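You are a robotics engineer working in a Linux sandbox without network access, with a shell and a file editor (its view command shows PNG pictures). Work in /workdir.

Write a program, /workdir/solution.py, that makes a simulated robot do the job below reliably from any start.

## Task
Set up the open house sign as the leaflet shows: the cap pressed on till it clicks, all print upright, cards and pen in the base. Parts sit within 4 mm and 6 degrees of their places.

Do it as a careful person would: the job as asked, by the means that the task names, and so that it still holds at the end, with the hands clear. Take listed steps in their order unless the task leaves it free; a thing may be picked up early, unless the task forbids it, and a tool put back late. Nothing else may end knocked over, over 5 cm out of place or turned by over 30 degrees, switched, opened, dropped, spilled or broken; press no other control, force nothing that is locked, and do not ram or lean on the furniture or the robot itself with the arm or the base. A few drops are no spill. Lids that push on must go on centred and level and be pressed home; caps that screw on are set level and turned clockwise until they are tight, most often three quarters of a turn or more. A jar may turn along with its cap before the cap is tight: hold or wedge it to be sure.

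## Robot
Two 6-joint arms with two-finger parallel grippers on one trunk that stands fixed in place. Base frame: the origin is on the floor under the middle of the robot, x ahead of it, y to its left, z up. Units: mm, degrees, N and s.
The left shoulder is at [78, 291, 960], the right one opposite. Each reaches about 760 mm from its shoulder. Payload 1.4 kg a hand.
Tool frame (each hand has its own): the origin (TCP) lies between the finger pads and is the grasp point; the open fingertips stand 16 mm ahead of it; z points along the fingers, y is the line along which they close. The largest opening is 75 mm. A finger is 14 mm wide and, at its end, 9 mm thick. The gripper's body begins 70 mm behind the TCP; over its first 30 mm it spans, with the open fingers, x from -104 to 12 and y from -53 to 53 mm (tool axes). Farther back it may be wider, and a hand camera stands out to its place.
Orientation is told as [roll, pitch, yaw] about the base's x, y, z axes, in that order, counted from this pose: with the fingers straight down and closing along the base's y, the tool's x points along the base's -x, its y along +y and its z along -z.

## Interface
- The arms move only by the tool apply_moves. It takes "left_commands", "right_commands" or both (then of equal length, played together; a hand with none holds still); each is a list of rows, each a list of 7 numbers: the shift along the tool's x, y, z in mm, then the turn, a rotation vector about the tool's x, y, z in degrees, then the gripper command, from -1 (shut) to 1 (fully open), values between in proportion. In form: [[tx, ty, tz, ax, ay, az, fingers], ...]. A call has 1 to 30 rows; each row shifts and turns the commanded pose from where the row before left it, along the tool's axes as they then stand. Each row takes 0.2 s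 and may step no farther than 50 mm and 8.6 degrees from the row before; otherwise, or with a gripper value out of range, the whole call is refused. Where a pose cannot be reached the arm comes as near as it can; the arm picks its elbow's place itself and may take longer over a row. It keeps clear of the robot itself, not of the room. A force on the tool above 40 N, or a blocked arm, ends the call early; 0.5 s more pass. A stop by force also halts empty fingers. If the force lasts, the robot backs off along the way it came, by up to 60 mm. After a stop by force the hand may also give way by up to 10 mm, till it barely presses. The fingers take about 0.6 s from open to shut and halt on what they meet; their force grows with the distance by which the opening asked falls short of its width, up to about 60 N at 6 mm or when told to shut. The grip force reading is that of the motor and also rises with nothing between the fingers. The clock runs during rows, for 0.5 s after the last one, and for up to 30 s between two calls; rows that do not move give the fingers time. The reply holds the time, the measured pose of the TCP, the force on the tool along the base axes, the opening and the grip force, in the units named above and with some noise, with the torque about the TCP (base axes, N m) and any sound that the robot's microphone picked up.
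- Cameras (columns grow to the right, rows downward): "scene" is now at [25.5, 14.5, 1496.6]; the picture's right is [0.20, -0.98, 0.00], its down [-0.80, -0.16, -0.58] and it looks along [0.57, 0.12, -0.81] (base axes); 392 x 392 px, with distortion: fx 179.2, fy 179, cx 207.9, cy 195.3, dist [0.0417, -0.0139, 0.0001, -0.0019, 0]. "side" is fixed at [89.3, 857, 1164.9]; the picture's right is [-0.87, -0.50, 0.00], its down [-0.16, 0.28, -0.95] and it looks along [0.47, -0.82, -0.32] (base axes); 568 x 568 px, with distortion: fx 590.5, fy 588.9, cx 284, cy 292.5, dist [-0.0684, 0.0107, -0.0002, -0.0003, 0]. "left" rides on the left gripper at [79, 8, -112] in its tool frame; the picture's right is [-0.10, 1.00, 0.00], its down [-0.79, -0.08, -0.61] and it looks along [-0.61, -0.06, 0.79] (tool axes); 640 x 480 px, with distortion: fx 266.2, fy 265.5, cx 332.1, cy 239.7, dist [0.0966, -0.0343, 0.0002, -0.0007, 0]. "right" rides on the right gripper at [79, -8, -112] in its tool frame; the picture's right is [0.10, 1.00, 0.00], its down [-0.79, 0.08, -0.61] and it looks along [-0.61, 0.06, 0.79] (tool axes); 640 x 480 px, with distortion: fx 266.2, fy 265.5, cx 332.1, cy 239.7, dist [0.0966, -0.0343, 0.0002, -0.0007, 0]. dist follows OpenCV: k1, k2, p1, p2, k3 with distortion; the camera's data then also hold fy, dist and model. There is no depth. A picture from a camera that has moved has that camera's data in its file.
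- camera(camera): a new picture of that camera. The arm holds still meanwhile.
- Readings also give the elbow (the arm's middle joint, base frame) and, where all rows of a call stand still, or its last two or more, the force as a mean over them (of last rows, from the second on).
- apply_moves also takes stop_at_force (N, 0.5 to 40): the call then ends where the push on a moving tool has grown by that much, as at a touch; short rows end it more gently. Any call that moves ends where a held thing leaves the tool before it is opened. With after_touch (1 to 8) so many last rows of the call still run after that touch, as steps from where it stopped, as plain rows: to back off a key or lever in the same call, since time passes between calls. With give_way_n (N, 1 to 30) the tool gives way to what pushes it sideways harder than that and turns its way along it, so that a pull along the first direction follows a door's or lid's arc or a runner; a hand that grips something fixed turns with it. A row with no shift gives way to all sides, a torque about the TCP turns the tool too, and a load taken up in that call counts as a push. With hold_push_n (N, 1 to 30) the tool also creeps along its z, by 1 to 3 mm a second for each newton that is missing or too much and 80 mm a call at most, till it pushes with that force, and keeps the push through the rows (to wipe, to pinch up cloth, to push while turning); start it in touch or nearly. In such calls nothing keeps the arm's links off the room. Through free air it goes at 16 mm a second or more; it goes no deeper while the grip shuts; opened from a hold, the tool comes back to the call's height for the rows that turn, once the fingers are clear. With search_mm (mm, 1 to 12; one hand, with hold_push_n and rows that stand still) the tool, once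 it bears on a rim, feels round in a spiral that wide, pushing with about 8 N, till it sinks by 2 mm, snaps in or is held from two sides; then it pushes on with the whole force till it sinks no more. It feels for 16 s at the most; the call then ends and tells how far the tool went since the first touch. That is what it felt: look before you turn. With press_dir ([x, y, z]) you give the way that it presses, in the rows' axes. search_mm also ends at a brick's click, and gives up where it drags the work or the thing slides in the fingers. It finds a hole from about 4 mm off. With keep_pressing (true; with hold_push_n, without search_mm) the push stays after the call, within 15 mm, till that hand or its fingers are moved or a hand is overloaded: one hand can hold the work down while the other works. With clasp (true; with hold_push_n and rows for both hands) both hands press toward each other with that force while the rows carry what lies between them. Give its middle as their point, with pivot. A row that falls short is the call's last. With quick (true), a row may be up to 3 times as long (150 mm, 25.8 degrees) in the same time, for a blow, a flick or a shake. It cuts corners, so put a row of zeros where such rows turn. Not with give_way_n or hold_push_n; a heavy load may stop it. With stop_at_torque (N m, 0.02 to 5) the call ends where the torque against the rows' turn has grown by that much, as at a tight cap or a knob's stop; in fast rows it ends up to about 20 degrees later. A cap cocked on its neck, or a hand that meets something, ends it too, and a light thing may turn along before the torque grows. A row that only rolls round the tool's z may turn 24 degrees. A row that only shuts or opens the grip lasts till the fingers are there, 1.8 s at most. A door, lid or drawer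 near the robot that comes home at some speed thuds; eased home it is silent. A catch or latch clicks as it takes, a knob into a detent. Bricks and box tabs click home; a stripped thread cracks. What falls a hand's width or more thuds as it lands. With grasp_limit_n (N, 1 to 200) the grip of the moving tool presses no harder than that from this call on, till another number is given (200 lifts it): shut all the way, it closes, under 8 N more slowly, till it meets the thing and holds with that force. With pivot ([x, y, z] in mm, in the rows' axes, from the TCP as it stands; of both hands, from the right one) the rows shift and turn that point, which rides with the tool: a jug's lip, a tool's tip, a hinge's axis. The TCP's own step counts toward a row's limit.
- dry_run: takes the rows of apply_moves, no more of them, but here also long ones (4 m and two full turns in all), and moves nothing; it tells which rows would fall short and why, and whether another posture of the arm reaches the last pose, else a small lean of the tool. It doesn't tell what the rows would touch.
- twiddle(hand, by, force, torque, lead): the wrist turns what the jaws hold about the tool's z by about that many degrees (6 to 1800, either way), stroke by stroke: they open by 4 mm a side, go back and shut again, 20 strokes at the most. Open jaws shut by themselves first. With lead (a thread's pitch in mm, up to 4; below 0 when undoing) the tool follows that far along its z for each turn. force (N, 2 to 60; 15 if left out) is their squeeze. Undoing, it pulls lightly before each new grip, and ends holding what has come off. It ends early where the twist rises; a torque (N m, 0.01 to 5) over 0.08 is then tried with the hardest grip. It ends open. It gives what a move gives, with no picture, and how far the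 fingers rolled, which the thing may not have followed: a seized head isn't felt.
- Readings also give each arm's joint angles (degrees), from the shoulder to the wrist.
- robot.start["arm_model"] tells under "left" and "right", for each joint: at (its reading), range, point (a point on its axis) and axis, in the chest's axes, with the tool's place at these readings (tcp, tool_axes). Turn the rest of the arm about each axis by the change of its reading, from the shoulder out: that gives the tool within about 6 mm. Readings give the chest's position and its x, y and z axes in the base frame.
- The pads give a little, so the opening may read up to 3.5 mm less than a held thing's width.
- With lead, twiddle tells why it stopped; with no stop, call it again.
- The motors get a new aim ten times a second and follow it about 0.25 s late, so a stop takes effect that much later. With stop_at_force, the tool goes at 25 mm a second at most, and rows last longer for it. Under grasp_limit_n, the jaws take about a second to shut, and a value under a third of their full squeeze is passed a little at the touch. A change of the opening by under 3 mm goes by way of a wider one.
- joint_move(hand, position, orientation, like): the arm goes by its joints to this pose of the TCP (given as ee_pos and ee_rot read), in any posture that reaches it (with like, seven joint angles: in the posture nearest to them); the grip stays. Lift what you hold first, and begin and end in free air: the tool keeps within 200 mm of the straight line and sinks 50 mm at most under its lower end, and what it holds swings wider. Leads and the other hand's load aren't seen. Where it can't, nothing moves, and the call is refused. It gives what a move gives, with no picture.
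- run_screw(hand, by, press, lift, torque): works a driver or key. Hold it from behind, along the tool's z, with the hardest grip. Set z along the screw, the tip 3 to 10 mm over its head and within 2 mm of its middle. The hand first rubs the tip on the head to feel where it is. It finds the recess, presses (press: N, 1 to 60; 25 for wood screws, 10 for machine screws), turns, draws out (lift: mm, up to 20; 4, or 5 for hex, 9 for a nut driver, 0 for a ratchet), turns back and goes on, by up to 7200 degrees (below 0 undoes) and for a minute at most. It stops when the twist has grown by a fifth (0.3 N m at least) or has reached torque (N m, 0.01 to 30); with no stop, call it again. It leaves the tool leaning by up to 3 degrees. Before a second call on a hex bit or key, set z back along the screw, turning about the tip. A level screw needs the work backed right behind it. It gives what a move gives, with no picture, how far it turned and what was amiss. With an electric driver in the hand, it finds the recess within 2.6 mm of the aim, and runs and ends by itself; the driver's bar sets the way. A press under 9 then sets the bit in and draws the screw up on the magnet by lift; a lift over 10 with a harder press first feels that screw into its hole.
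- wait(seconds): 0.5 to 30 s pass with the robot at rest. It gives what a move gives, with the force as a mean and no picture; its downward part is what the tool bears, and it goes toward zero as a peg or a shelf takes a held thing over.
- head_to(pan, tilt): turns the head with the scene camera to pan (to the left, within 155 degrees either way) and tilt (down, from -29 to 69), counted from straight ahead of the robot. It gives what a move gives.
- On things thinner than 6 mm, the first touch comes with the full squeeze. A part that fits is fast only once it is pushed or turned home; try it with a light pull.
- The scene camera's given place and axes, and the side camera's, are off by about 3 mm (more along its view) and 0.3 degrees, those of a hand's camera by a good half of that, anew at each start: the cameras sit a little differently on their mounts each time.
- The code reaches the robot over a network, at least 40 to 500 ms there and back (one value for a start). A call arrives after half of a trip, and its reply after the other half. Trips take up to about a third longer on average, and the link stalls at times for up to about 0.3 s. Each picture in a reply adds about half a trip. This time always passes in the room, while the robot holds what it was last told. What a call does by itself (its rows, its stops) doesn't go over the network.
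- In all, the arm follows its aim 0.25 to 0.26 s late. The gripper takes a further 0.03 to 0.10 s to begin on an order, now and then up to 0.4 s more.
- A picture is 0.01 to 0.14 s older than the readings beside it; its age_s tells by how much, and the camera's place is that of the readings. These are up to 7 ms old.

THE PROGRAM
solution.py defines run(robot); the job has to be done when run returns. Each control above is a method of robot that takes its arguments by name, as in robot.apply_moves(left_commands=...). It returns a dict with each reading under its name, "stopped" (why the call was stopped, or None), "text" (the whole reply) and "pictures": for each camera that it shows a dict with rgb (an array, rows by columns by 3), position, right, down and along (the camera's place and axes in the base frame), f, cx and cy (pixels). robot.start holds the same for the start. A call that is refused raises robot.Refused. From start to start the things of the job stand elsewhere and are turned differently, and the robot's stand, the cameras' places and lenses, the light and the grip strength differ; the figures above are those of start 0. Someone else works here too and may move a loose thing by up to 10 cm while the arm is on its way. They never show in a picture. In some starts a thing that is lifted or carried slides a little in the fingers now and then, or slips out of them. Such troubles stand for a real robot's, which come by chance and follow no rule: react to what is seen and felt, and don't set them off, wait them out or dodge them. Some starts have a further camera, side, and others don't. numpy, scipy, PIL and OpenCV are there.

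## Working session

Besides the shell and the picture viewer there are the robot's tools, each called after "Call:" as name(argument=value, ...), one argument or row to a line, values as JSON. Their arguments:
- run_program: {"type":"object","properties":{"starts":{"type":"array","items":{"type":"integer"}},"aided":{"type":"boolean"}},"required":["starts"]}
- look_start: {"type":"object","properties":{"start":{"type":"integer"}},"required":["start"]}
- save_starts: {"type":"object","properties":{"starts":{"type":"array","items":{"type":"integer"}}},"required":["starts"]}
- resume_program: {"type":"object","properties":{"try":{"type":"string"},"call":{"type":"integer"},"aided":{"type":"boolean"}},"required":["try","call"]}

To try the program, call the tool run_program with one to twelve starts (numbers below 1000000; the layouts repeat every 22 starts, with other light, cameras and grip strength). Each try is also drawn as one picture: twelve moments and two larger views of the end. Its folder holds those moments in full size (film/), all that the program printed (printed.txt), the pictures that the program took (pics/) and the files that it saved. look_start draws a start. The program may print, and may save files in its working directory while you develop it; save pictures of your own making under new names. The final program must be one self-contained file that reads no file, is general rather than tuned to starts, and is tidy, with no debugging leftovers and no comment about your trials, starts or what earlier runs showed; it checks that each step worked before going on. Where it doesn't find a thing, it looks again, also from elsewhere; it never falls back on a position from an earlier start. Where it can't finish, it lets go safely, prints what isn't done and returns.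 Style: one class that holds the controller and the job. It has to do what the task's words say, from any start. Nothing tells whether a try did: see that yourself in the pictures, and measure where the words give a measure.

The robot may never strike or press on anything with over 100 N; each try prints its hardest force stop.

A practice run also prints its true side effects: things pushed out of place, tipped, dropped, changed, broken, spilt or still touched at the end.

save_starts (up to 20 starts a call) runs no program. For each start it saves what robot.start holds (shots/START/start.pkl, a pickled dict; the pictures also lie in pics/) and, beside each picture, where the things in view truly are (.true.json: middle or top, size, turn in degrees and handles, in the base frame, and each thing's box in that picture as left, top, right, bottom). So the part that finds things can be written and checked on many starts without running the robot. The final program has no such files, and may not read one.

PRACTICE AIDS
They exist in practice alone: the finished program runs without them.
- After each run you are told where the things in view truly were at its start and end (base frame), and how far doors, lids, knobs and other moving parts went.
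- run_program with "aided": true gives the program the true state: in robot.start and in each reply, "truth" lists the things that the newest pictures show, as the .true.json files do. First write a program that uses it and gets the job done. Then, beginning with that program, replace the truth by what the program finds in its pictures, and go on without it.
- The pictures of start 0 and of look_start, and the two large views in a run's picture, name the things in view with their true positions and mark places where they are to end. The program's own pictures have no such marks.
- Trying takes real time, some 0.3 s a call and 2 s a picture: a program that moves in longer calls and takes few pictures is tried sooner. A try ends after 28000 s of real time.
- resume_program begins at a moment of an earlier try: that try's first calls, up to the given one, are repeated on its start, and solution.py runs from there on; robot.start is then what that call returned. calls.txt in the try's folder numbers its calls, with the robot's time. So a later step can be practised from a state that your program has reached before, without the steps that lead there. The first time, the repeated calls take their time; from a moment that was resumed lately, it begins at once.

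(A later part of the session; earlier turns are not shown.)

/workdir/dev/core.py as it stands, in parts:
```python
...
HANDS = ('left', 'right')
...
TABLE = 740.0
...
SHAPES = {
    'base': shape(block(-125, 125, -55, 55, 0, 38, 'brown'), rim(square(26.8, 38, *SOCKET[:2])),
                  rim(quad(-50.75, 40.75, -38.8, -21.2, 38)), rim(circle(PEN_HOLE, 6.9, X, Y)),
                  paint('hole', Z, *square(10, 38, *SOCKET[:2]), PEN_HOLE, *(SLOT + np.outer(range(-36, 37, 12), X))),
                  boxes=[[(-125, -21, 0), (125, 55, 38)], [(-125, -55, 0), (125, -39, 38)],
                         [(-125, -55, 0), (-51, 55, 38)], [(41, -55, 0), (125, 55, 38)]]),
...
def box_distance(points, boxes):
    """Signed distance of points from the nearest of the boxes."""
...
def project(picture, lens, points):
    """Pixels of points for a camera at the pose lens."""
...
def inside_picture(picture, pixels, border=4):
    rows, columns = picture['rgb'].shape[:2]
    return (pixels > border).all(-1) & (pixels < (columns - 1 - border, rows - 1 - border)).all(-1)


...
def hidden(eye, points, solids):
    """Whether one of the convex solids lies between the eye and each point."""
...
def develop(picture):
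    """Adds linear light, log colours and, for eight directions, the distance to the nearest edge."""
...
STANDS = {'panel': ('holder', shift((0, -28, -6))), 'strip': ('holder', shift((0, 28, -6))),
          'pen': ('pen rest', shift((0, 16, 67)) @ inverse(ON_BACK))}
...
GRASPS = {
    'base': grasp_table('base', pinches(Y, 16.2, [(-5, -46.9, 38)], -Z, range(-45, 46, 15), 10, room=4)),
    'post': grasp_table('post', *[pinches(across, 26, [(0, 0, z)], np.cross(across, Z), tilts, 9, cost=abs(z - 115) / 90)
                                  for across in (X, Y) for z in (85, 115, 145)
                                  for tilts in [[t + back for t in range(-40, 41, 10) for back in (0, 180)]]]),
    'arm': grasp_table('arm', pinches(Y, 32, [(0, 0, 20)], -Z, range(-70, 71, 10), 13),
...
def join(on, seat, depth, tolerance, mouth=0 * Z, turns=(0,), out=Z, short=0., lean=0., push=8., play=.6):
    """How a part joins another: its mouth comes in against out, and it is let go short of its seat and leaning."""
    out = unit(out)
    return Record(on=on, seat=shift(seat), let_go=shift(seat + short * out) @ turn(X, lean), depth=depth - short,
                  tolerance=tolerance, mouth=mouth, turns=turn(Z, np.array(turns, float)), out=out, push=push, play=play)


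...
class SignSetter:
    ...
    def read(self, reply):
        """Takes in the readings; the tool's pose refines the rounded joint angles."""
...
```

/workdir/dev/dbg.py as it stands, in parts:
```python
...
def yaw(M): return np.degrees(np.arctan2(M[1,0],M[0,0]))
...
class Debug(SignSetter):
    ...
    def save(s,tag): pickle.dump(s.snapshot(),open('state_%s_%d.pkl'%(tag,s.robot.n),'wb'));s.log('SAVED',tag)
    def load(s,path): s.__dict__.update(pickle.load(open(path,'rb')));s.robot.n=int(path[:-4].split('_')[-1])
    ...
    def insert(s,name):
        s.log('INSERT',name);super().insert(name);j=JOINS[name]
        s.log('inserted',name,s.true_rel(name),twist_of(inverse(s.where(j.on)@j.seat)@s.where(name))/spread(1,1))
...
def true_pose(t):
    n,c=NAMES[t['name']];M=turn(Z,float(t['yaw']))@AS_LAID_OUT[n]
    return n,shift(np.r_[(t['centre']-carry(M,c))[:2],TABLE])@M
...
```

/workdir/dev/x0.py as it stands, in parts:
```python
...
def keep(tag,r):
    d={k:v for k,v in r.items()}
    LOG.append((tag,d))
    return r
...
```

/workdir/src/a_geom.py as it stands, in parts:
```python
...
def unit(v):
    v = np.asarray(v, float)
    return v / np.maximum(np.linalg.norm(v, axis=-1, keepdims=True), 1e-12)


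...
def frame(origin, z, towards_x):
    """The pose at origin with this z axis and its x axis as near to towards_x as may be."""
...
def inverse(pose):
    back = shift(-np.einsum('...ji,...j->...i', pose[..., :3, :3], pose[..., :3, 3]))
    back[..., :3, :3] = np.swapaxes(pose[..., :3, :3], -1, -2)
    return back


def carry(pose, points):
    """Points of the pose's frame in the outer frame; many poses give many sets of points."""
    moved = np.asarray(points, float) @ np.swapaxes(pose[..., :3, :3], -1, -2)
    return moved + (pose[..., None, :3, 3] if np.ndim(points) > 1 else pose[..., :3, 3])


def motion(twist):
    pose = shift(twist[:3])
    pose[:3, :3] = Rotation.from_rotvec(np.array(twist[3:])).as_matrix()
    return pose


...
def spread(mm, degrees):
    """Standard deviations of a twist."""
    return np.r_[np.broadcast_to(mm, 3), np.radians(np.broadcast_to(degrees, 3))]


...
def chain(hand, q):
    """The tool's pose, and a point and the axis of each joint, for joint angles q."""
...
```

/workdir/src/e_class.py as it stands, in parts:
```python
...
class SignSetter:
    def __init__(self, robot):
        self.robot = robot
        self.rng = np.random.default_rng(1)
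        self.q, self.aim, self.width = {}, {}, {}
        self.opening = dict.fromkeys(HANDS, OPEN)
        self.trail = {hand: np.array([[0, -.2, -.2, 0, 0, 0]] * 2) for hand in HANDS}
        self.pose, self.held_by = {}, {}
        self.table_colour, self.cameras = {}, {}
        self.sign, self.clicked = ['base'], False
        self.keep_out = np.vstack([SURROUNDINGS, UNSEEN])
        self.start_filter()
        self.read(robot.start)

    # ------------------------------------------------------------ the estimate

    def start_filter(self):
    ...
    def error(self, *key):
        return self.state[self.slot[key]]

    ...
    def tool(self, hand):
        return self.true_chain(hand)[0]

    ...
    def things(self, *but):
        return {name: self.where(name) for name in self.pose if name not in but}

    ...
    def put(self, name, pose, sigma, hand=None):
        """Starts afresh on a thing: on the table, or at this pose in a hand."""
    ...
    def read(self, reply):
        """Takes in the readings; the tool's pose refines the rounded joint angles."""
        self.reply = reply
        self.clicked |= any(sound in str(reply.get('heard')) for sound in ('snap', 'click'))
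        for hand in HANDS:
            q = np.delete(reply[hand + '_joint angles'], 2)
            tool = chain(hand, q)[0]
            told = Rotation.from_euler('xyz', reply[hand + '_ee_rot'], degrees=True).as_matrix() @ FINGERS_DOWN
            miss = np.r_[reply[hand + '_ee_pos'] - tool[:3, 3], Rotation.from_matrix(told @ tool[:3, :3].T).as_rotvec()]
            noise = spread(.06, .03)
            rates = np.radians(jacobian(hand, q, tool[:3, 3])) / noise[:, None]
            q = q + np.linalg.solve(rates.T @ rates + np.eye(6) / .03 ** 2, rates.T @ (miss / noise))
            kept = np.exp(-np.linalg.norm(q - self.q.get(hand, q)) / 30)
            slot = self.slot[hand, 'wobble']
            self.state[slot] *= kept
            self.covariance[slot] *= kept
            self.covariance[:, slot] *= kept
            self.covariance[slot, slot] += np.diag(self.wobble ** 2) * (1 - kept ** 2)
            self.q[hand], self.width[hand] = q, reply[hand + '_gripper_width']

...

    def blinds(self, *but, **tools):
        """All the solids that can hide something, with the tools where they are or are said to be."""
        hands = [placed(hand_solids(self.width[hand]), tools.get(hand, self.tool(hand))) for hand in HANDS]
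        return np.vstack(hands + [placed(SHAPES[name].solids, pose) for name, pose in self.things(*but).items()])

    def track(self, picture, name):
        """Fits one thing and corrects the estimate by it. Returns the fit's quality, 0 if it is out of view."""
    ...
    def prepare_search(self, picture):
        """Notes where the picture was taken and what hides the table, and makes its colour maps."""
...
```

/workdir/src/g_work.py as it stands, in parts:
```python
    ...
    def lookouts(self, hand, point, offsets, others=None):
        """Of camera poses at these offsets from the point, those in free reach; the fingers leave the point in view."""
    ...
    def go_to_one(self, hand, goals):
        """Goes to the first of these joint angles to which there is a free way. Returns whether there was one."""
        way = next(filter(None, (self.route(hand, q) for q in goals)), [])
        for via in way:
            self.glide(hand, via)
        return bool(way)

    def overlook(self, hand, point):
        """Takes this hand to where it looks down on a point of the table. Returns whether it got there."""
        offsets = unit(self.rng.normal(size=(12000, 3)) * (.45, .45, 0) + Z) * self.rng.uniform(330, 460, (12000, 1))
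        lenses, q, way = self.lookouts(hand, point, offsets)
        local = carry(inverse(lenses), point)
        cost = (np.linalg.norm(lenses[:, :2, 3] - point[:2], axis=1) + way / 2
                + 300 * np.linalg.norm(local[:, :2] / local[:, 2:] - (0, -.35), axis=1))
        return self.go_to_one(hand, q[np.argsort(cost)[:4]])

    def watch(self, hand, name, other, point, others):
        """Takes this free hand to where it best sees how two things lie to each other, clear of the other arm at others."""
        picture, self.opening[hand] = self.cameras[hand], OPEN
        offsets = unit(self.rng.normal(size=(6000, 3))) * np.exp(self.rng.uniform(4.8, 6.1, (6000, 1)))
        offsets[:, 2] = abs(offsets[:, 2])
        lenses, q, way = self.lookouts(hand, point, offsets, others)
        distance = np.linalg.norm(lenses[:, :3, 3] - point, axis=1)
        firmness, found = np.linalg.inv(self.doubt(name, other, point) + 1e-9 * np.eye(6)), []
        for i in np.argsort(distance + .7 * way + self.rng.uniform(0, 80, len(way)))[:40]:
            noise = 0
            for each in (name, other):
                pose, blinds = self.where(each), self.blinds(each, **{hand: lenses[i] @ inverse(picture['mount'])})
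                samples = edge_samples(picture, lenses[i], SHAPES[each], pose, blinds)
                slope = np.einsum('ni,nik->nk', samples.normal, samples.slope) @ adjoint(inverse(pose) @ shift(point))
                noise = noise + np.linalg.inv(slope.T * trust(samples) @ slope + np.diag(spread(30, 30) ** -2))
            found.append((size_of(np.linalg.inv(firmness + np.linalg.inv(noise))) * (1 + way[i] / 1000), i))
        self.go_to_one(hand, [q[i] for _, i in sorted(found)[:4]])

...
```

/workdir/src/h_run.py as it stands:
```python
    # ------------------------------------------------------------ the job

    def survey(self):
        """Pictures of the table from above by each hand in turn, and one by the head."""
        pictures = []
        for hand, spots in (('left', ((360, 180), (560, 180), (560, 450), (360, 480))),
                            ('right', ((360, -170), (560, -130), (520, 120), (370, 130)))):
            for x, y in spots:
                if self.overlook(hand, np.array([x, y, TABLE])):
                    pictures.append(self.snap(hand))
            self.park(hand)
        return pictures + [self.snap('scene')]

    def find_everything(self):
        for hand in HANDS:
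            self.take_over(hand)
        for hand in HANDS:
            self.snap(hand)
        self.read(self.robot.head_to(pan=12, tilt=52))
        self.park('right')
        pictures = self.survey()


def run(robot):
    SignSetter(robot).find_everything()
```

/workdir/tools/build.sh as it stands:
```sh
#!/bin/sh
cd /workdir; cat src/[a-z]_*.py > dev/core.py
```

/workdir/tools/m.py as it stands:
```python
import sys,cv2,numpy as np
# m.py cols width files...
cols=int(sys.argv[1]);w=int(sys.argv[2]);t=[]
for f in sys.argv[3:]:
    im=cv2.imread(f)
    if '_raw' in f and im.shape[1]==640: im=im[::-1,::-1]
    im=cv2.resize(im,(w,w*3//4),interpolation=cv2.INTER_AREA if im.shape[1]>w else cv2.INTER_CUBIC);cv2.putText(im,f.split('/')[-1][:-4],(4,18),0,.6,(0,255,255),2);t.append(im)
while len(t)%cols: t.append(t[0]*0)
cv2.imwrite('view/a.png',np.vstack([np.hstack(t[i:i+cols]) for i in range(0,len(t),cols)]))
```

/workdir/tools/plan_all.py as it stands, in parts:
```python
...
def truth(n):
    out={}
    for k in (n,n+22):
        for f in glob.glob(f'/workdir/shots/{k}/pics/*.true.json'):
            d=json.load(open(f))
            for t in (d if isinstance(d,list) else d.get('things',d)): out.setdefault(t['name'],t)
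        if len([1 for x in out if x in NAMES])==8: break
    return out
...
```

View /workdir/view/a.png

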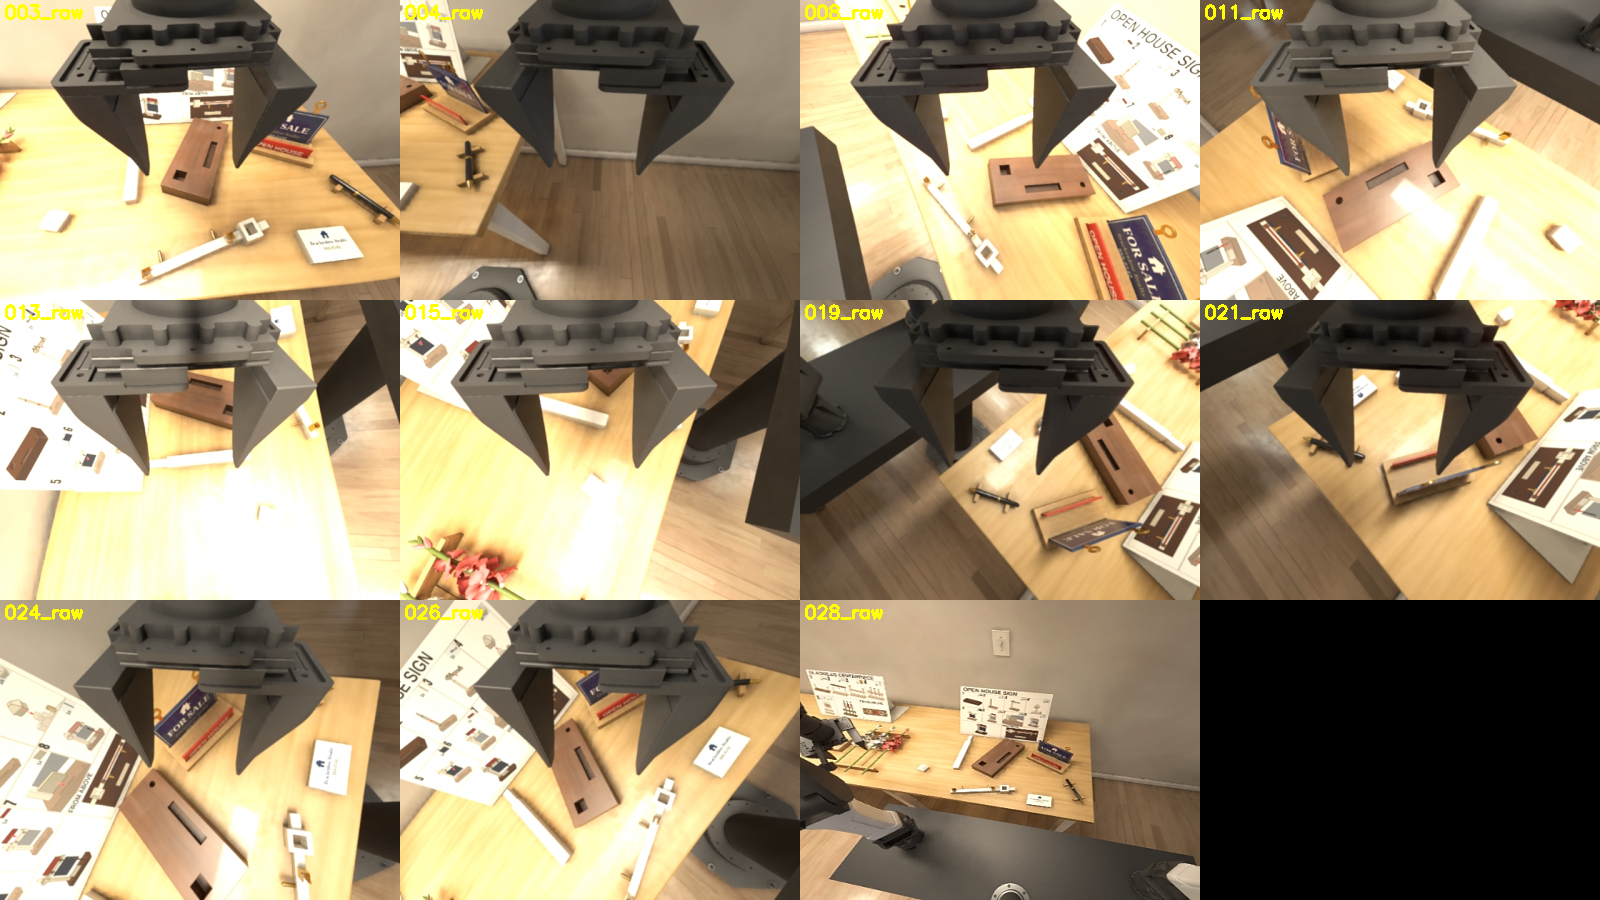

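```bash
cd /workdir; python3 - <<'E'
p='src/g_work.py';s=open(p).read()
old=s[s.index("    def overlook("):s.index("    def watch(")]
new='''    def overlook(self, hand, point, slant):
        """Takes this hand to where it looks down on a point of the table, from so far beside it. Returns whether it did."""
        offsets = slant + self.rng.normal(size=(12000, 3)) * (70, 70, 45) + 350 * Z
        lenses, q, way = self.lookouts(hand, point, offsets)
        local = carry(inverse(lenses), point)
        cost = (np.linalg.norm(lenses[:, :3, 3] - point - slant - 350 * Z, axis=1) + way / 3
                + 300 * np.linalg.norm(local[:, :2] / local[:, 2:] - (0, -.35), axis=1) + 100 * lenses[:, :3, 1] @ unit(slant))
        return self.go_to_one(hand, q[np.argsort(cost)[:4]])

'''
s=s.replace(old,new)
open(p,'w').write(s)
p='src/h_run.py';s=open(p).read()
s=s.replace("np.array([x, y, TABLE])):","np.array([x, y, TABLE]), -X * (x - 120) / 2):")
s=s.replace("(520, 120), (370, 130)","(540, 110), (370, 110)")
open(p,'w').write(s)
E
sh tools/build.sh
```

```text
(no output)
```

Call:
run_program(
  starts=[14],
  aided=true,
)

```text
start 14: the program ran to its end; ended at 49 s after 25 calls; force stops 0; side effects: none; picture: runs/021_start14/film.png
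truly, at the start (base frame, mm): sign base middle [531.0, 176.0, 759.0], turned -23.0 degrees; sign post middle [541.0, 348.0, 753.0], turned -86.0 degrees; sign arm middle [319.0, 189.0, 763.0], turned 105.0 degrees; sign panel middle [580.0, -55.0, 815.0], turned -116.0 degrees; open house strip middle [530.0, -30.0, 767.0], turned -116.0 degrees; business card pack middle [307.0, -31.0, 748.0], turned -88.0 degrees; pen middle [385.0, -156.0, 756.0], turned -61.0 degrees; post cap middle [390.0, 473.0, 758.0], turned -105.0 degrees; pen rest middle [385.0, -156.0, 747.0], turned -61.0 degrees; slotted holder middle [555.0, -42.0, 749.0], turned -116.0 degrees
truly, at the end (base frame, mm): sign base middle [531.0, 176.0, 759.0], turned -23.0 degrees; sign post middle [541.0, 348.0, 753.0], turned -86.0 degrees; sign arm middle [319.0, 189.0, 763.0], turned 105.0 degrees; sign panel middle [580.0, -55.0, 815.0], turned -116.0 degrees; open house strip middle [530.0, -30.0, 767.0], turned -116.0 degrees; business card pack middle [307.0, -31.0, 748.0], turned -88.0 degrees; pen middle [385.0, -156.0, 756.0], turned -61.0 degrees; post cap middle [390.0, 473.0, 758.0], turned -105.0 degrees; silk gladiolus middle [474.0, 675.0, 776.0], turned -90.0 degrees; silk gladiolus middle [474.0, 750.0, 776.0], turned -90.0 degrees; stem rest middle [466.0, 750.0, 759.0], turned -90.0 degrees
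```

```bash
cd /workdir; python3 tools/m.py 4 400 runs/021_start14/ov/*_raw.png
```

```text
(no output)
```

View /workdir/view/a.png

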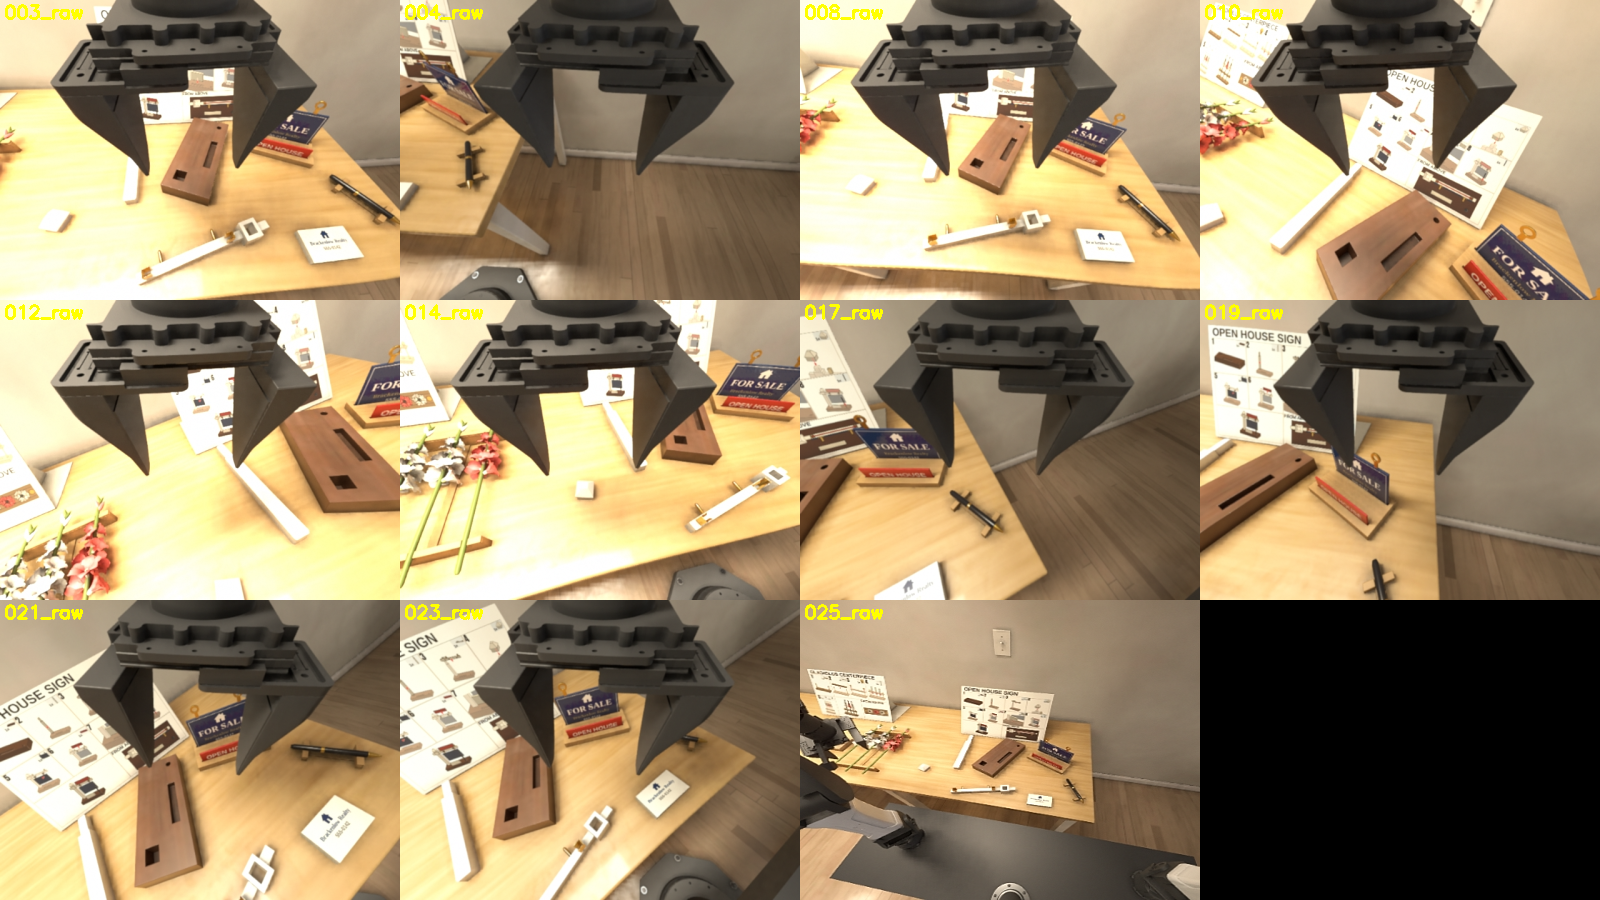

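Call:
run_program(
  starts=[100,101,102,103,104,105,106,107,108,109,110,111],
  aided=true,
)

```text
start 100: the program ran to its end; ended at 48 s after 25 calls; force stops 0; side effects: none; picture: runs/022_start100/film.png
truly, at the start (base frame, mm): sign base middle [537.0, 47.0, 759.0], turned -89.0 degrees; sign post middle [516.0, 229.0, 753.0], turned -87.0 degrees; sign arm middle [579.0, 341.0, 763.0], turned -8.0 degrees; sign panel middle [648.0, -232.0, 815.0], turned -111.0 degrees; open house strip middle [596.0, -212.0, 767.0], turned -111.0 degrees; business card pack middle [404.0, -168.0, 748.0], turned -113.0 degrees; pen middle [458.0, -288.0, 756.0], turned -110.0 degrees; post cap middle [366.0, 373.0, 758.0], turned -111.0 degrees; pen rest middle [458.0, -288.0, 747.0], turned -110.0 degrees
truly, at the end (base frame, mm): sign base middle [537.0, 47.0, 759.0], turned -89.0 degrees; sign post middle [516.0, 229.0, 753.0], turned -87.0 degrees; sign arm middle [579.0, 341.0, 763.0], turned -8.0 degrees; sign panel middle [648.0, -232.0, 815.0], turned -111.0 degrees; open house strip middle [596.0, -212.0, 767.0], turned -111.0 degrees; business card pack middle [404.0, -168.0, 748.0], turned -113.0 degrees; pen middle [458.0, -288.0, 756.0], turned -110.0 degrees; post cap middle [366.0, 373.0, 758.0], turned -111.0 degrees; silk gladiolus middle [524.0, 525.0, 776.0], turned -90.0 degrees; stem rest middle [516.0, 600.0, 759.0], turned -90.0 degrees; silk gladiolus middle [524.0, 600.0, 776.0], turned -90.0 degrees; silk gladiolus middle [524.0, 675.0, 776.0], turned -90.0 degrees; pen rest middle [458.0, -288.0, 747.0], turned -110.0 degrees

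start 101: the program ran to its end; ended at 50 s after 25 calls; force stops 0; side effects: none; picture: runs/022_start101/film.png
truly, at the start (base frame, mm): sign base middle [490.0, 204.0, 759.0], turned 33.0 degrees; sign post middle [515.0, 386.0, 753.0], turned -83.0 degrees; sign arm middle [465.0, 497.0, 763.0], turned -2.0 degrees; sign panel middle [652.0, -18.0, 815.0], turned -75.0 degrees; open house strip middle [599.0, -33.0, 767.0], turned -75.0 degrees; business card pack middle [483.0, 13.0, 748.0], turned -91.0 degrees; pen middle [437.0, -117.0, 756.0], turned -75.0 degrees; post cap middle [418.0, 612.0, 758.0], turned 63.0 degrees; pen rest middle [437.0, -117.0, 747.0], turned -75.0 degrees
truly, at the end (base frame, mm): sign base middle [490.0, 204.0, 759.0], turned 33.0 degrees; sign post middle [515.0, 386.0, 753.0], turned -83.0 degrees; sign arm middle [465.0, 497.0, 763.0], turned -2.0 degrees; sign panel middle [652.0, -18.0, 815.0], turned -75.0 degrees; open house strip middle [599.0, -33.0, 767.0], turned -75.0 degrees; business card pack middle [483.0, 13.0, 748.0], turned -91.0 degrees; pen middle [437.0, -117.0, 756.0], turned -75.0 degrees; post cap middle [418.0, 612.0, 758.0], turned 63.0 degrees; silk gladiolus middle [524.0, 725.0, 776.0], turned -90.0 degrees

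start 102: the program ran to its end; ended at 44 s after 25 calls; force stops 0; side effects: none; picture: runs/022_start102/film.png
truly, at the start (base frame, mm): sign base middle [531.0, 176.0, 759.0], turned -23.0 degrees; sign post middle [541.0, 348.0, 753.0], turned -86.0 degrees; sign arm middle [319.0, 189.0, 763.0], turned 105.0 degrees; sign panel middle [580.0, -55.0, 815.0], turned -116.0 degrees; open house strip middle [530.0, -30.0, 767.0], turned -116.0 degrees; business card pack middle [307.0, -31.0, 748.0], turned -88.0 degrees; pen middle [385.0, -156.0, 756.0], turned -61.0 degrees; post cap middle [390.0, 473.0, 758.0], turned -105.0 degrees; pen rest middle [385.0, -156.0, 747.0], turned -61.0 degrees; slotted holder middle [555.0, -42.0, 749.0], turned -116.0 degrees
truly, at the end (base frame, mm): sign base middle [531.0, 176.0, 759.0], turned -23.0 degrees; sign post middle [541.0, 348.0, 753.0], turned -86.0 degrees; sign arm middle [319.0, 189.0, 763.0], turned 105.0 degrees; sign panel middle [580.0, -55.0, 815.0], turned -116.0 degrees; open house strip middle [530.0, -30.0, 767.0], turned -116.0 degrees; business card pack middle [307.0, -31.0, 748.0], turned -88.0 degrees; pen middle [385.0, -156.0, 756.0], turned -61.0 degrees; post cap middle [390.0, 473.0, 758.0], turned -105.0 degrees; silk gladiolus middle [474.0, 675.0, 776.0], turned -90.0 degrees; silk gladiolus middle [474.0, 750.0, 776.0], turned -90.0 degrees; stem rest middle [466.0, 750.0, 759.0], turned -90.0 degrees

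start 103: the program ran to its end; ended at 55 s after 25 calls; force stops 0; side effects: none; picture: runs/022_start103/film.png
truly, at the start (base frame, mm): sign base middle [420.0, 218.0, 759.0], turned -146.0 degrees; sign post middle [360.0, 371.0, 753.0], turned -86.0 degrees; sign arm middle [613.0, 539.0, 763.0], turned 39.0 degrees; sign panel middle [550.0, -61.0, 815.0], turned -89.0 degrees; open house strip middle [494.0, -62.0, 767.0], turned -89.0 degrees; business card pack middle [288.0, -6.0, 748.0], turned -66.0 degrees; pen middle [300.0, -113.0, 756.0], turned -69.0 degrees; post cap middle [428.0, 638.0, 758.0], turned 57.0 degrees; pen rest middle [300.0, -113.0, 747.0], turned -69.0 degrees; leaflet middle [686.0, 180.0, 873.0], turned -90.0 degrees; slotted holder middle [522.0, -61.0, 749.0], turned -89.0 degrees
truly, at the end (base frame, mm): sign base middle [420.0, 218.0, 759.0], turned -146.0 degrees; sign post middle [360.0, 371.0, 753.0], turned -86.0 degrees; sign arm middle [613.0, 539.0, 763.0], turned 39.0 degrees; sign panel middle [550.0, -61.0, 815.0], turned -89.0 degrees; open house strip middle [494.0, -62.0, 767.0], turned -89.0 degrees; business card pack middle [288.0, -6.0, 748.0], turned -66.0 degrees; pen middle [300.0, -113.0, 756.0], turned -69.0 degrees; post cap middle [428.0, 638.0, 758.0], turned 57.0 degrees; silk gladiolus middle [424.0, 725.0, 776.0], turned -90.0 degrees; silk gladiolus middle [424.0, 800.0, 776.0], turned -90.0 degrees; stem rest middle [416.0, 800.0, 759.0], turned -90.0 degrees

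start 104: the program ran to its end; ended at 47 s after 25 calls; force stops 0; side effects: none; picture: runs/022_start104/film.png
truly, at the start (base frame, mm): sign base middle [450.0, 149.0, 759.0], turned -12.0 degrees; sign post middle [486.0, 262.0, 753.0], turned -89.0 degrees; sign arm middle [651.0, 356.0, 763.0], turned -9.0 degrees; sign panel middle [548.0, -128.0, 815.0], turned -80.0 degrees; open house strip middle [493.0, -137.0, 767.0], turned -80.0 degrees; business card pack middle [379.0, -131.0, 748.0], turned -76.0 degrees; pen middle [353.0, -257.0, 756.0], turned -113.0 degrees; post cap middle [394.0, 408.0, 758.0], turned 6.0 degrees; pen rest middle [353.0, -257.0, 747.0], turned -113.0 degrees; slotted holder middle [521.0, -133.0, 749.0], turned -80.0 degrees; silk gladiolus middle [474.0, 575.0, 776.0], turned -90.0 degrees; stem rest middle [466.0, 650.0, 759.0], turned -90.0 degrees; silk gladiolus middle [474.0, 650.0, 776.0], turned -90.0 degrees; silk gladiolus middle [474.0, 725.0, 776.0], turned -90.0 degrees; leaflet middle [724.0, -21.0, 873.0], turned -94.0 degrees
truly, at the end (base frame, mm): sign base middle [450.0, 149.0, 759.0], turned -12.0 degrees; sign post middle [486.0, 262.0, 753.0], turned -89.0 degrees; sign arm middle [651.0, 356.0, 763.0], turned -9.0 degrees; sign panel middle [548.0, -128.0, 815.0], turned -80.0 degrees; open house strip middle [493.0, -137.0, 767.0], turned -80.0 degrees; business card pack middle [379.0, -131.0, 748.0], turned -76.0 degrees; pen middle [353.0, -257.0, 756.0], turned -113.0 degrees; post cap middle [394.0, 408.0, 758.0], turned 6.0 degrees; silk gladiolus middle [474.0, 575.0, 776.0], turned -90.0 degrees; silk gladiolus middle [474.0, 650.0, 776.0], turned -90.0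 degrees; stem rest middle [466.0, 650.0, 759.0], turned -90.0 degrees; silk gladiolus middle [474.0, 725.0, 776.0], turned -90.0 degrees; pen rest middle [353.0, -257.0, 747.0], turned -113.0 degrees

start 105: the program ran to its end; ended at 47 s after 25 calls; force stops 0; side effects: none; picture: runs/022_start105/film.png
truly, at the start (base frame, mm): sign base middle [568.0, 58.0, 759.0], turned -83.0 degrees; sign post middle [450.0, 234.0, 753.0], turned -86.0 degrees; sign arm middle [490.0, 307.0, 763.0], turned 0.0 degrees; sign panel middle [606.0, -204.0, 815.0], turned -89.0 degrees; open house strip middle [550.0, -205.0, 767.0], turned -89.0 degrees; business card pack middle [377.0, -176.0, 748.0], turned -78.0 degrees; pen middle [387.0, -312.0, 756.0], turned -80.0 degrees; post cap middle [432.0, 405.0, 758.0], turned -106.0 degrees; pen rest middle [387.0, -312.0, 747.0], turned -80.0 degrees; slotted holder middle [578.0, -205.0, 749.0], turned -89.0 degrees
truly, at the end (base frame, mm): sign base middle [568.0, 58.0, 759.0], turned -83.0 degrees; sign post middle [450.0, 234.0, 753.0], turned -86.0 degrees; sign arm middle [490.0, 307.0, 763.0], turned 0.0 degrees; sign panel middle [606.0, -204.0, 815.0], turned -89.0 degrees; open house strip middle [550.0, -205.0, 767.0], turned -89.0 degrees; business card pack middle [377.0, -176.0, 748.0], turned -78.0 degrees; pen middle [387.0, -312.0, 756.0], turned -80.0 degrees; post cap middle [432.0, 405.0, 758.0], turned -106.0 degrees; pen rest middle [387.0, -312.0, 747.0], turned -80.0 degrees; silk gladiolus middle [524.0, 525.0, 776.0], turned -90.0 degrees; stem rest middle [516.0, 600.0, 759.0], turned -90.0 degrees; silk gladiolus middle [524.0, 600.0, 776.0], turned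 -90.0 degrees; silk gladiolus middle [524.0, 675.0, 776.0], turned -90.0 degrees

start 106: the program ran to its end; ended at 45 s after 25 calls; force stops 0; side effects: none; picture: runs/022_start106/film.png
truly, at the start (base frame, mm): sign base middle [556.0, 99.0, 759.0], turned 141.0 degrees; sign post middle [571.0, 276.0, 753.0], turned -84.0 degrees; sign arm middle [491.0, 367.0, 763.0], turned 6.0 degrees; sign panel middle [696.0, -213.0, 815.0], turned -108.0 degrees; open house strip middle [643.0, -196.0, 767.0], turned -108.0 degrees; business card pack middle [483.0, -90.0, 748.0], turned -65.0 degrees; pen middle [484.0, -266.0, 756.0], turned -116.0 degrees; post cap middle [475.0, 474.0, 758.0], turned 134.0 degrees; pen rest middle [484.0, -266.0, 747.0], turned -116.0 degrees; silk gladiolus middle [574.0, 575.0, 776.0], turned -90.0 degrees; stem rest middle [566.0, 650.0, 759.0], turned -90.0 degrees
truly, at the end (base frame, mm): sign base middle [556.0, 99.0, 759.0], turned 141.0 degrees; sign post middle [571.0, 276.0, 753.0], turned -84.0 degrees; sign arm middle [491.0, 367.0, 763.0], turned 6.0 degrees; sign panel middle [696.0, -213.0, 815.0], turned -108.0 degrees; open house strip middle [643.0, -196.0, 767.0], turned -108.0 degrees; business card pack middle [483.0, -90.0, 748.0], turned -65.0 degrees; pen middle [484.0, -266.0, 756.0], turned -116.0 degrees; post cap middle [475.0, 474.0, 758.0], turned 134.0 degrees; silk gladiolus middle [574.0, 575.0, 776.0], turned -90.0 degrees; stem rest middle [566.0, 650.0, 759.0], turned -90.0 degrees; silk gladiolus middle [574.0, 650.0, 776.0], turned -90.0 degrees; pen rest middle [484.0, -266.0, 747.0], turned -116.0 degrees

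start 107: the program ran to its end; ended at 45 s after 25 calls; force stops 0; side effects: none; picture: runs/022_start107/film.png
truly, at the start (base frame, mm): sign base middle [514.0, 136.0, 759.0], turned -11.0 degrees; sign post middle [515.0, 309.0, 753.0], turned -82.0 degrees; sign arm middle [560.0, 433.0, 763.0], turned 11.0 degrees; sign panel middle [621.0, -65.0, 815.0], turned -77.0 degrees; open house strip middle [566.0, -77.0, 767.0], turned -77.0 degrees; business card pack middle [366.0, -96.0, 748.0], turned -82.0 degrees; pen middle [480.0, -224.0, 756.0], turned -93.0 degrees; post cap middle [460.0, 521.0, 758.0], turned 157.0 degrees; pen rest middle [480.0, -224.0, 747.0], turned -93.0 degrees; slotted holder middle [593.0, -71.0, 749.0], turned -77.0 degrees
truly, at the end (base frame, mm): sign base middle [514.0, 136.0, 759.0], turned -11.0 degrees; sign post middle [515.0, 309.0, 753.0], turned -82.0 degrees; sign arm middle [560.0, 433.0, 763.0], turned 11.0 degrees; sign panel middle [621.0, -65.0, 815.0], turned -77.0 degrees; open house strip middle [566.0, -77.0, 767.0], turned -77.0 degrees; business card pack middle [366.0, -96.0, 748.0], turned -82.0 degrees; pen middle [480.0, -224.0, 756.0], turned -93.0 degrees; post cap middle [460.0, 521.0, 758.0], turned 157.0 degrees; silk gladiolus middle [524.0, 625.0, 776.0], turned -90.0 degrees; silk gladiolus middle [524.0, 700.0, 776.0], turned -90.0 degrees; stem rest middle [516.0, 700.0, 759.0], turned -90.0 degrees

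start 108: the program ran to its end; ended at 46 s after 25 calls; force stops 0; side effects: none; picture: runs/022_start108/film.png
truly, at the start (base frame, mm): sign base middle [460.0, 196.0, 759.0], turned -174.0 degrees; sign post middle [379.0, 357.0, 753.0], turned -90.0 degrees; sign arm middle [505.0, 439.0, 763.0], turned -166.0 degrees; sign panel middle [570.0, -121.0, 815.0], turned -89.0 degrees; open house strip middle [514.0, -122.0, 767.0], turned -89.0 degrees; business card pack middle [394.0, -66.0, 748.0], turned -68.0 degrees; pen middle [302.0, -210.0, 756.0], turned -100.0 degrees; post cap middle [258.0, 150.0, 758.0], turned 124.0 degrees; pen rest middle [302.0, -210.0, 747.0], turned -100.0 degrees; slotted holder middle [542.0, -121.0, 749.0], turned -89.0 degrees
truly, at the end (base frame, mm): sign base middle [460.0, 196.0, 759.0], turned -174.0 degrees; sign post middle [379.0, 357.0, 753.0], turned -90.0 degrees; sign arm middle [505.0, 439.0, 763.0], turned -166.0 degrees; sign panel middle [570.0, -121.0, 815.0], turned -89.0 degrees; open house strip middle [514.0, -122.0, 767.0], turned -89.0 degrees; business card pack middle [394.0, -66.0, 748.0], turned -68.0 degrees; pen middle [302.0, -210.0, 756.0], turned -100.0 degrees; post cap middle [258.0, 150.0, 758.0], turned 124.0 degrees; silk gladiolus middle [424.0, 625.0, 776.0], turned -90.0 degrees; silk gladiolus middle [424.0, 700.0, 776.0], turned -90.0 degrees; stem rest middle [416.0, 700.0, 759.0], turned -90.0 degrees; silk gladiolus middle [424.0, 775.0, 776.0], turned -90.0 degrees; pen rest middle [302.0, -210.0, 747.0], turned -100.0 degrees

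start 109: the program ran to its end; ended at 45 s after 25 calls; force stops 0; side effects: none; picture: runs/022_start109/film.png
truly, at the start (base frame, mm): sign base middle [467.0, 180.0, 759.0], turned 11.0 degrees; sign post middle [485.0, 392.0, 753.0], turned -81.0 degrees; sign arm middle [355.0, 545.0, 763.0], turned -13.0 degrees; sign panel middle [590.0, -35.0, 815.0], turned -111.0 degrees; open house strip middle [538.0, -15.0, 767.0], turned -111.0 degrees; business card pack middle [346.0, 6.0, 748.0], turned -101.0 degrees; pen middle [349.0, -105.0, 756.0], turned -76.0 degrees; post cap middle [268.0, 294.0, 758.0], turned 173.0 degrees; pen rest middle [349.0, -105.0, 747.0], turned -76.0 degrees
truly, at the end (base frame, mm): sign base middle [467.0, 180.0, 759.0], turned 11.0 degrees; sign post middle [485.0, 392.0, 753.0], turned -81.0 degrees; sign arm middle [355.0, 545.0, 763.0], turned -13.0 degrees; sign panel middle [590.0, -35.0, 815.0], turned -111.0 degrees; open house strip middle [538.0, -15.0, 767.0], turned -111.0 degrees; business card pack middle [346.0, 6.0, 748.0], turned -101.0 degrees; pen middle [349.0, -105.0, 756.0], turned -76.0 degrees; post cap middle [268.0, 294.0, 758.0], turned 173.0 degrees; silk gladiolus middle [424.0, 725.0, 776.0], turned -90.0 degrees; silk gladiolus middle [424.0, 800.0, 776.0], turned -90.0 degrees; stem rest middle [416.0, 800.0, 759.0], turned -90.0 degrees

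start 110: the program ran to its end; ended at 46 s after 25 calls; force stops 0; side effects: none; picture: runs/022_start110/film.png
truly, at the start (base frame, mm): sign base middle [569.0, 104.0, 759.0], turned -88.0 degrees; sign post middle [543.0, 281.0, 753.0], turned -87.0 degrees; sign arm middle [535.0, 366.0, 763.0], turned 10.0 degrees; sign panel middle [583.0, -196.0, 815.0], turned -70.0 degrees; open house strip middle [531.0, -216.0, 767.0], turned -70.0 degrees; business card pack middle [340.0, -43.0, 748.0], turned -75.0 degrees; pen middle [382.0, -146.0, 756.0], turned -81.0 degrees; post cap middle [438.0, 131.0, 758.0], turned 102.0 degrees; pen rest middle [382.0, -146.0, 747.0], turned -81.0 degrees; slotted holder middle [557.0, -206.0, 749.0], turned -70.0 degrees; silk gladiolus middle [474.0, 575.0, 776.0], turned -90.0 degrees
truly, at the end (base frame, mm): sign base middle [569.0, 104.0, 759.0], turned -88.0 degrees; sign post middle [543.0, 281.0, 753.0], turned -87.0 degrees; sign arm middle [535.0, 366.0, 763.0], turned 10.0 degrees; sign panel middle [583.0, -196.0, 815.0], turned -70.0 degrees; open house strip middle [531.0, -216.0, 767.0], turned -70.0 degrees; business card pack middle [340.0, -43.0, 748.0], turned -75.0 degrees; pen middle [382.0, -146.0, 756.0], turned -81.0 degrees; post cap middle [438.0, 131.0, 758.0], turned 102.0 degrees; silk gladiolus middle [474.0, 575.0, 776.0], turned -90.0 degrees; silk gladiolus middle [474.0, 650.0, 776.0], turned -90.0 degrees; stem rest middle [466.0, 650.0, 759.0], turned -90.0 degrees; silk gladiolus middle [474.0, 725.0, 776.0], turned -90.0 degrees

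start 111: the program ran to its end; ended at 50 s after 25 calls; force stops 0; side effects: none; picture: runs/022_start111/film.png
truly, at the start (base frame, mm): sign base middle [447.0, 206.0, 759.0], turned 17.0 degrees; sign post middle [444.0, 340.0, 753.0], turned -91.0 degrees; sign arm middle [446.0, 463.0, 763.0], turned 11.0 degrees; sign panel middle [571.0, -38.0, 815.0], turned -90.0 degrees; open house strip middle [515.0, -39.0, 767.0], turned -90.0 degrees; business card pack middle [348.0, 40.0, 748.0], turned -99.0 degrees; pen middle [382.0, -113.0, 756.0], turned -107.0 degrees; post cap middle [593.0, 547.0, 758.0], turned -11.0 degrees; pen rest middle [382.0, -113.0, 747.0], turned -107.0 degrees; slotted holder middle [543.0, -38.0, 749.0], turned -90.0 degrees
truly, at the end (base frame, mm): sign base middle [447.0, 206.0, 759.0], turned 17.0 degrees; sign post middle [444.0, 340.0, 753.0], turned -91.0 degrees; sign arm middle [446.0, 463.0, 763.0], turned 11.0 degrees; sign panel middle [571.0, -38.0, 815.0], turned -90.0 degrees; open house strip middle [515.0, -39.0, 767.0], turned -90.0 degrees; business card pack middle [348.0, 40.0, 748.0], turned -99.0 degrees; pen middle [382.0, -113.0, 756.0], turned -107.0 degrees; post cap middle [593.0, 547.0, 758.0], turned -11.0 degrees; silk gladiolus middle [474.0, 675.0, 776.0], turned -90.0 degrees; silk gladiolus middle [474.0, 750.0, 776.0], turned -90.0 degrees; stem rest middle [466.0, 750.0, 759.0], turned -90.0 degrees
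```

```bash
cd /workdir; python3 - <<'E'
p='src/e_class.py';s=open(p).read()
old=s[s.index("            kept = np.exp(-np.linalg.norm(q - self.q.get(hand, q)) / 30)"):s.index("    def blinds(")]
new='''            self.adopt(hand, q, self.aim.get(hand, q), reply[hand + '_gripper_width'])

    def adopt(self, hand, q, aim, width):
        """Takes these for the arm's readings; the farther it has moved, the less is known of its wobble."""
        kept, slot = np.exp(-np.linalg.norm(q - self.q.get(hand, q)) / 30), self.slot[hand, 'wobble']
        self.state[slot] *= kept
        self.covariance[slot] *= kept
        self.covariance[:, slot] *= kept
        self.covariance[slot, slot] += np.diag(self.wobble ** 2) * (1 - kept ** 2)
        self.q[hand], self.aim[hand], self.width[hand] = q, aim, width

    def readings(self):
        return [(hand, self.q[hand], self.aim[hand], self.width[hand]) for hand in HANDS]

    def replay(self, pictures):
        """Goes through the pictures with the readings as they were for each."""
        now = self.readings()
        for picture in pictures + [None]:
            for reading in picture['readings'] if picture else now:
                self.adopt(*reading)
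            if picture:
                yield picture

    # ------------------------------------------------------------ seeing

    def register(self, camera, picture):
        """Notes where the picture's camera sits, and the arms' readings."""
        told = frame(np.array(picture['position']), picture['along'], picture['right'])
        mount = inverse(chain(camera, self.q[camera])[0]) @ told if camera in HANDS else told
        self.cameras[camera] = dict(picture, camera=camera, mount=mount, readings=self.readings())
        return self.cameras[camera]

    def snap(self, camera):
        return develop(self.register(camera, self.robot.camera(camera=camera)['pictures'][camera]))

    def lens(self, picture):
        camera = picture['camera']
        mount = picture['mount'] @ motion(self.error(camera, 'lens'))
        return self.tool(camera) @ mount if camera in HANDS else mount

'''
s=s.replace(old,new)
s=s.replace("        self.read(robot.start)\n","        self.read(robot.start)\n        for hand in HANDS:\n            self.register(hand, robot.start['pictures'][hand])\n")
open(p,'w').write(s)
E
sh tools/build.sh
cat > tools/data.py <<'E'
import os; os.environ['OMP_NUM_THREADS']='1'
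import sys,glob; sys.path.insert(0,'/workdir/dev')
from dbg import *
RUNS=['runs/021_start14']+sorted(glob.glob('runs/022_start*'))
class Off(SignSetter):
    def __init__(s,run):
        n=int(run.split('start')[1]);st=pickle.load(open('shots/0/start.pkl','rb'))
        super().__init__(Record(start=st));s.pictures=[];s.lines=[]
        for f in sorted(glob.glob(run+'/ov/*.pkl'))[2:]:
            b,p=pickle.load(open(f,'rb'));p['rgb']=cv2.imread(f[:-4]+'_raw.png')[...,::-1].copy()
            r=p['readings']
            if isinstance(r,tuple): p['readings']=[(h,r[0][h],r[1][h],r[2][h]) for h in HANDS]
            p['id']=f[-7:-4];s.pictures.append(develop(p))
        for r in s.pictures[-1]['readings']: s.adopt(*r)
        s.truth=pickle.load(open(run+'/truth.pkl','rb'))
    def note_find(s,name,c):
        s.lines.append('%-7s '%name+' '.join('%.2f(%d,%d,%d)'%(x.score,*carry(x.pose,SHAPES[name].centre)[:2],yaw(x.pose)) for x in sorted(c,key=lambda x:-x.score)[:6]))
E
cat > tools/col2.py <<'E'
import sys; sys.path.insert(0,'tools')
from data import *
rows=[];keep={}
for r,run in enumerate(RUNS):
    s=Off(run)
    for t in s.truth.values():
        n,M=true_pose(t);s.put(n,M,spread((.6,.6,.5),(1,1,.5)) if n in STANDS else spread((.6,.6,.2),(.05,.05,.5)))
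        if n in STANDS: s.pose[STANDS[n][0]]=M@STANDS[n][1]
    Q={}
    for p in s.replay(s.pictures):
        for n in GRASPS: Q.setdefault(n,[]).append(s.track(p,n))
    print(run[-8:],' | '.join(n[:3]+' '+''.join('.' if q==0 else str(min(9,int(q*10))) for q in Q[n]) for n in Q))
    for k,p in enumerate(s.replay(s.pictures)):
        s.prepare_search(p);lens=p['lens'];keep[run,k]=lens
        for i,n in enumerate(GRASPS):
            m=SHAPES[n].dots;m=m[m[:,10]>0];M=s.pose[n];P=carry(M,m[:,:3]);px=project(p,lens,P)
            ok=inside_picture(p,px)&((unit(lens[:3,3]-P)*(m[:,3:6]@M[:3,:3].T)).sum(1)>.2)&~hidden(lens[:3,3],P,s.blinds(n))
            u=np.rint(px[ok]).astype(int)
            for c,h in zip(p['colour'][u[:,1],u[:,0]],m[ok,9]): rows.append([r,k,i,h,*c,*s.table_colour[p['camera']]])
        # bare table samples
        g=np.c_[s.rng.uniform((300,-200),(580,450),(150,2)),np.full(150,TABLE)]
        ok=inside_picture(p,project(p,lens,g))&~hidden(lens[:3,3],g-Z,s.blinds())
        for n,M in s.things().items(): ok&=box_distance(carry(inverse(M),g),SHAPES[n].boxes)>8
        u=np.rint(project(p,lens,g[ok])).astype(int)
        for c in p['colour'][u[:,1],u[:,0]]: rows.append([r,k,-1,-1,*c,*s.table_colour[p['camera']]])
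np.save('dev/colours.npy',np.array(rows));pickle.dump(keep,open('dev/lenses.pkl','wb'))
E
time python3 tools/col2.py
```

```text
_start14 bas 989999999 | pos 4545.8777 | arm 6..7..988 | cap 3436....7 | pan 99.969979 | str ...99998. | car 8...7.979 | pen 8...867..
start100 bas 998999999 | pos 8776.8787 | arm 6788.9998 | cap 8777....9 | pan 9....9..9 | str 9...88... | car 8...988.9 | pen ....67...
start101 bas 999979999 | pos 5455.8878 | arm 7646....8 | cap 6..3..... | pan .99.987.. | str .8..9989. | car 9..798789 | pen 8...78...
start102 bas 989999999 | pos 6778.9887 | arm 7..8..989 | cap 8798....8 | pan 9999799.9 | str ...99988. | car 8...8.999 | pen 9...9.8..
start103 bas 9999.9999 | pos 7888...68 | arm .889....8 | cap ...8..... | pan 78.78788. | str 9...97.9. | car 8...9.578 | pen 9...7.69.
start104 bas 999999999 | pos 7887.8987 | arm .899.9887 | cap 8798..... | pan 8...999.. | str 9...88... | car 7...9.8.6 | pen ....5....
start105 bas 997999999 | pos 7776.8878 | arm 8778.9688 | cap 6788..... | pan 9....9... | str 9...98... | car 7...897.7 | pen ....98...
start106 bas 999999999 | pos 8889.9777 | arm 9988.7787 | cap 9877..... | pan 9....8... | str .....9... | car 8..978.67 | pen ....65...
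start107 bas 999999999 | pos 6687.8867 | arm 8878..8.8 | cap 8877..... | pan .8.6998.. | str ....9999. | car 7...999.9 | pen ....57...
start108 bas 999999898 | pos 7988...98 | arm 7888..988 | cap 8..6...97 | pan 98..886.. | str 9...78... | car 9...977.8 | pen ....7..8.
start109 bas 999965449 | pos 6688..778 | arm 8888....9 | cap 8..8....7 | pan .898774.9 | str .9..8968. | car 7..832328 | pen 9...535..
start110 bas 999999999 | pos 678..9777 | arm .788.9788 | cap 886777898 | pan 9....9... | str ....98... | car 7...9.899 | pen 9...777..
start111 bas 9999.9999 | pos 6798..998 | arm 8879....7 | cap .98...... | pan .966898.8 | str ....8679. | car 8..99.799 | pen 8...988..
real	1m6.381s
user	1m4.563s
sys	0m1.964s
```

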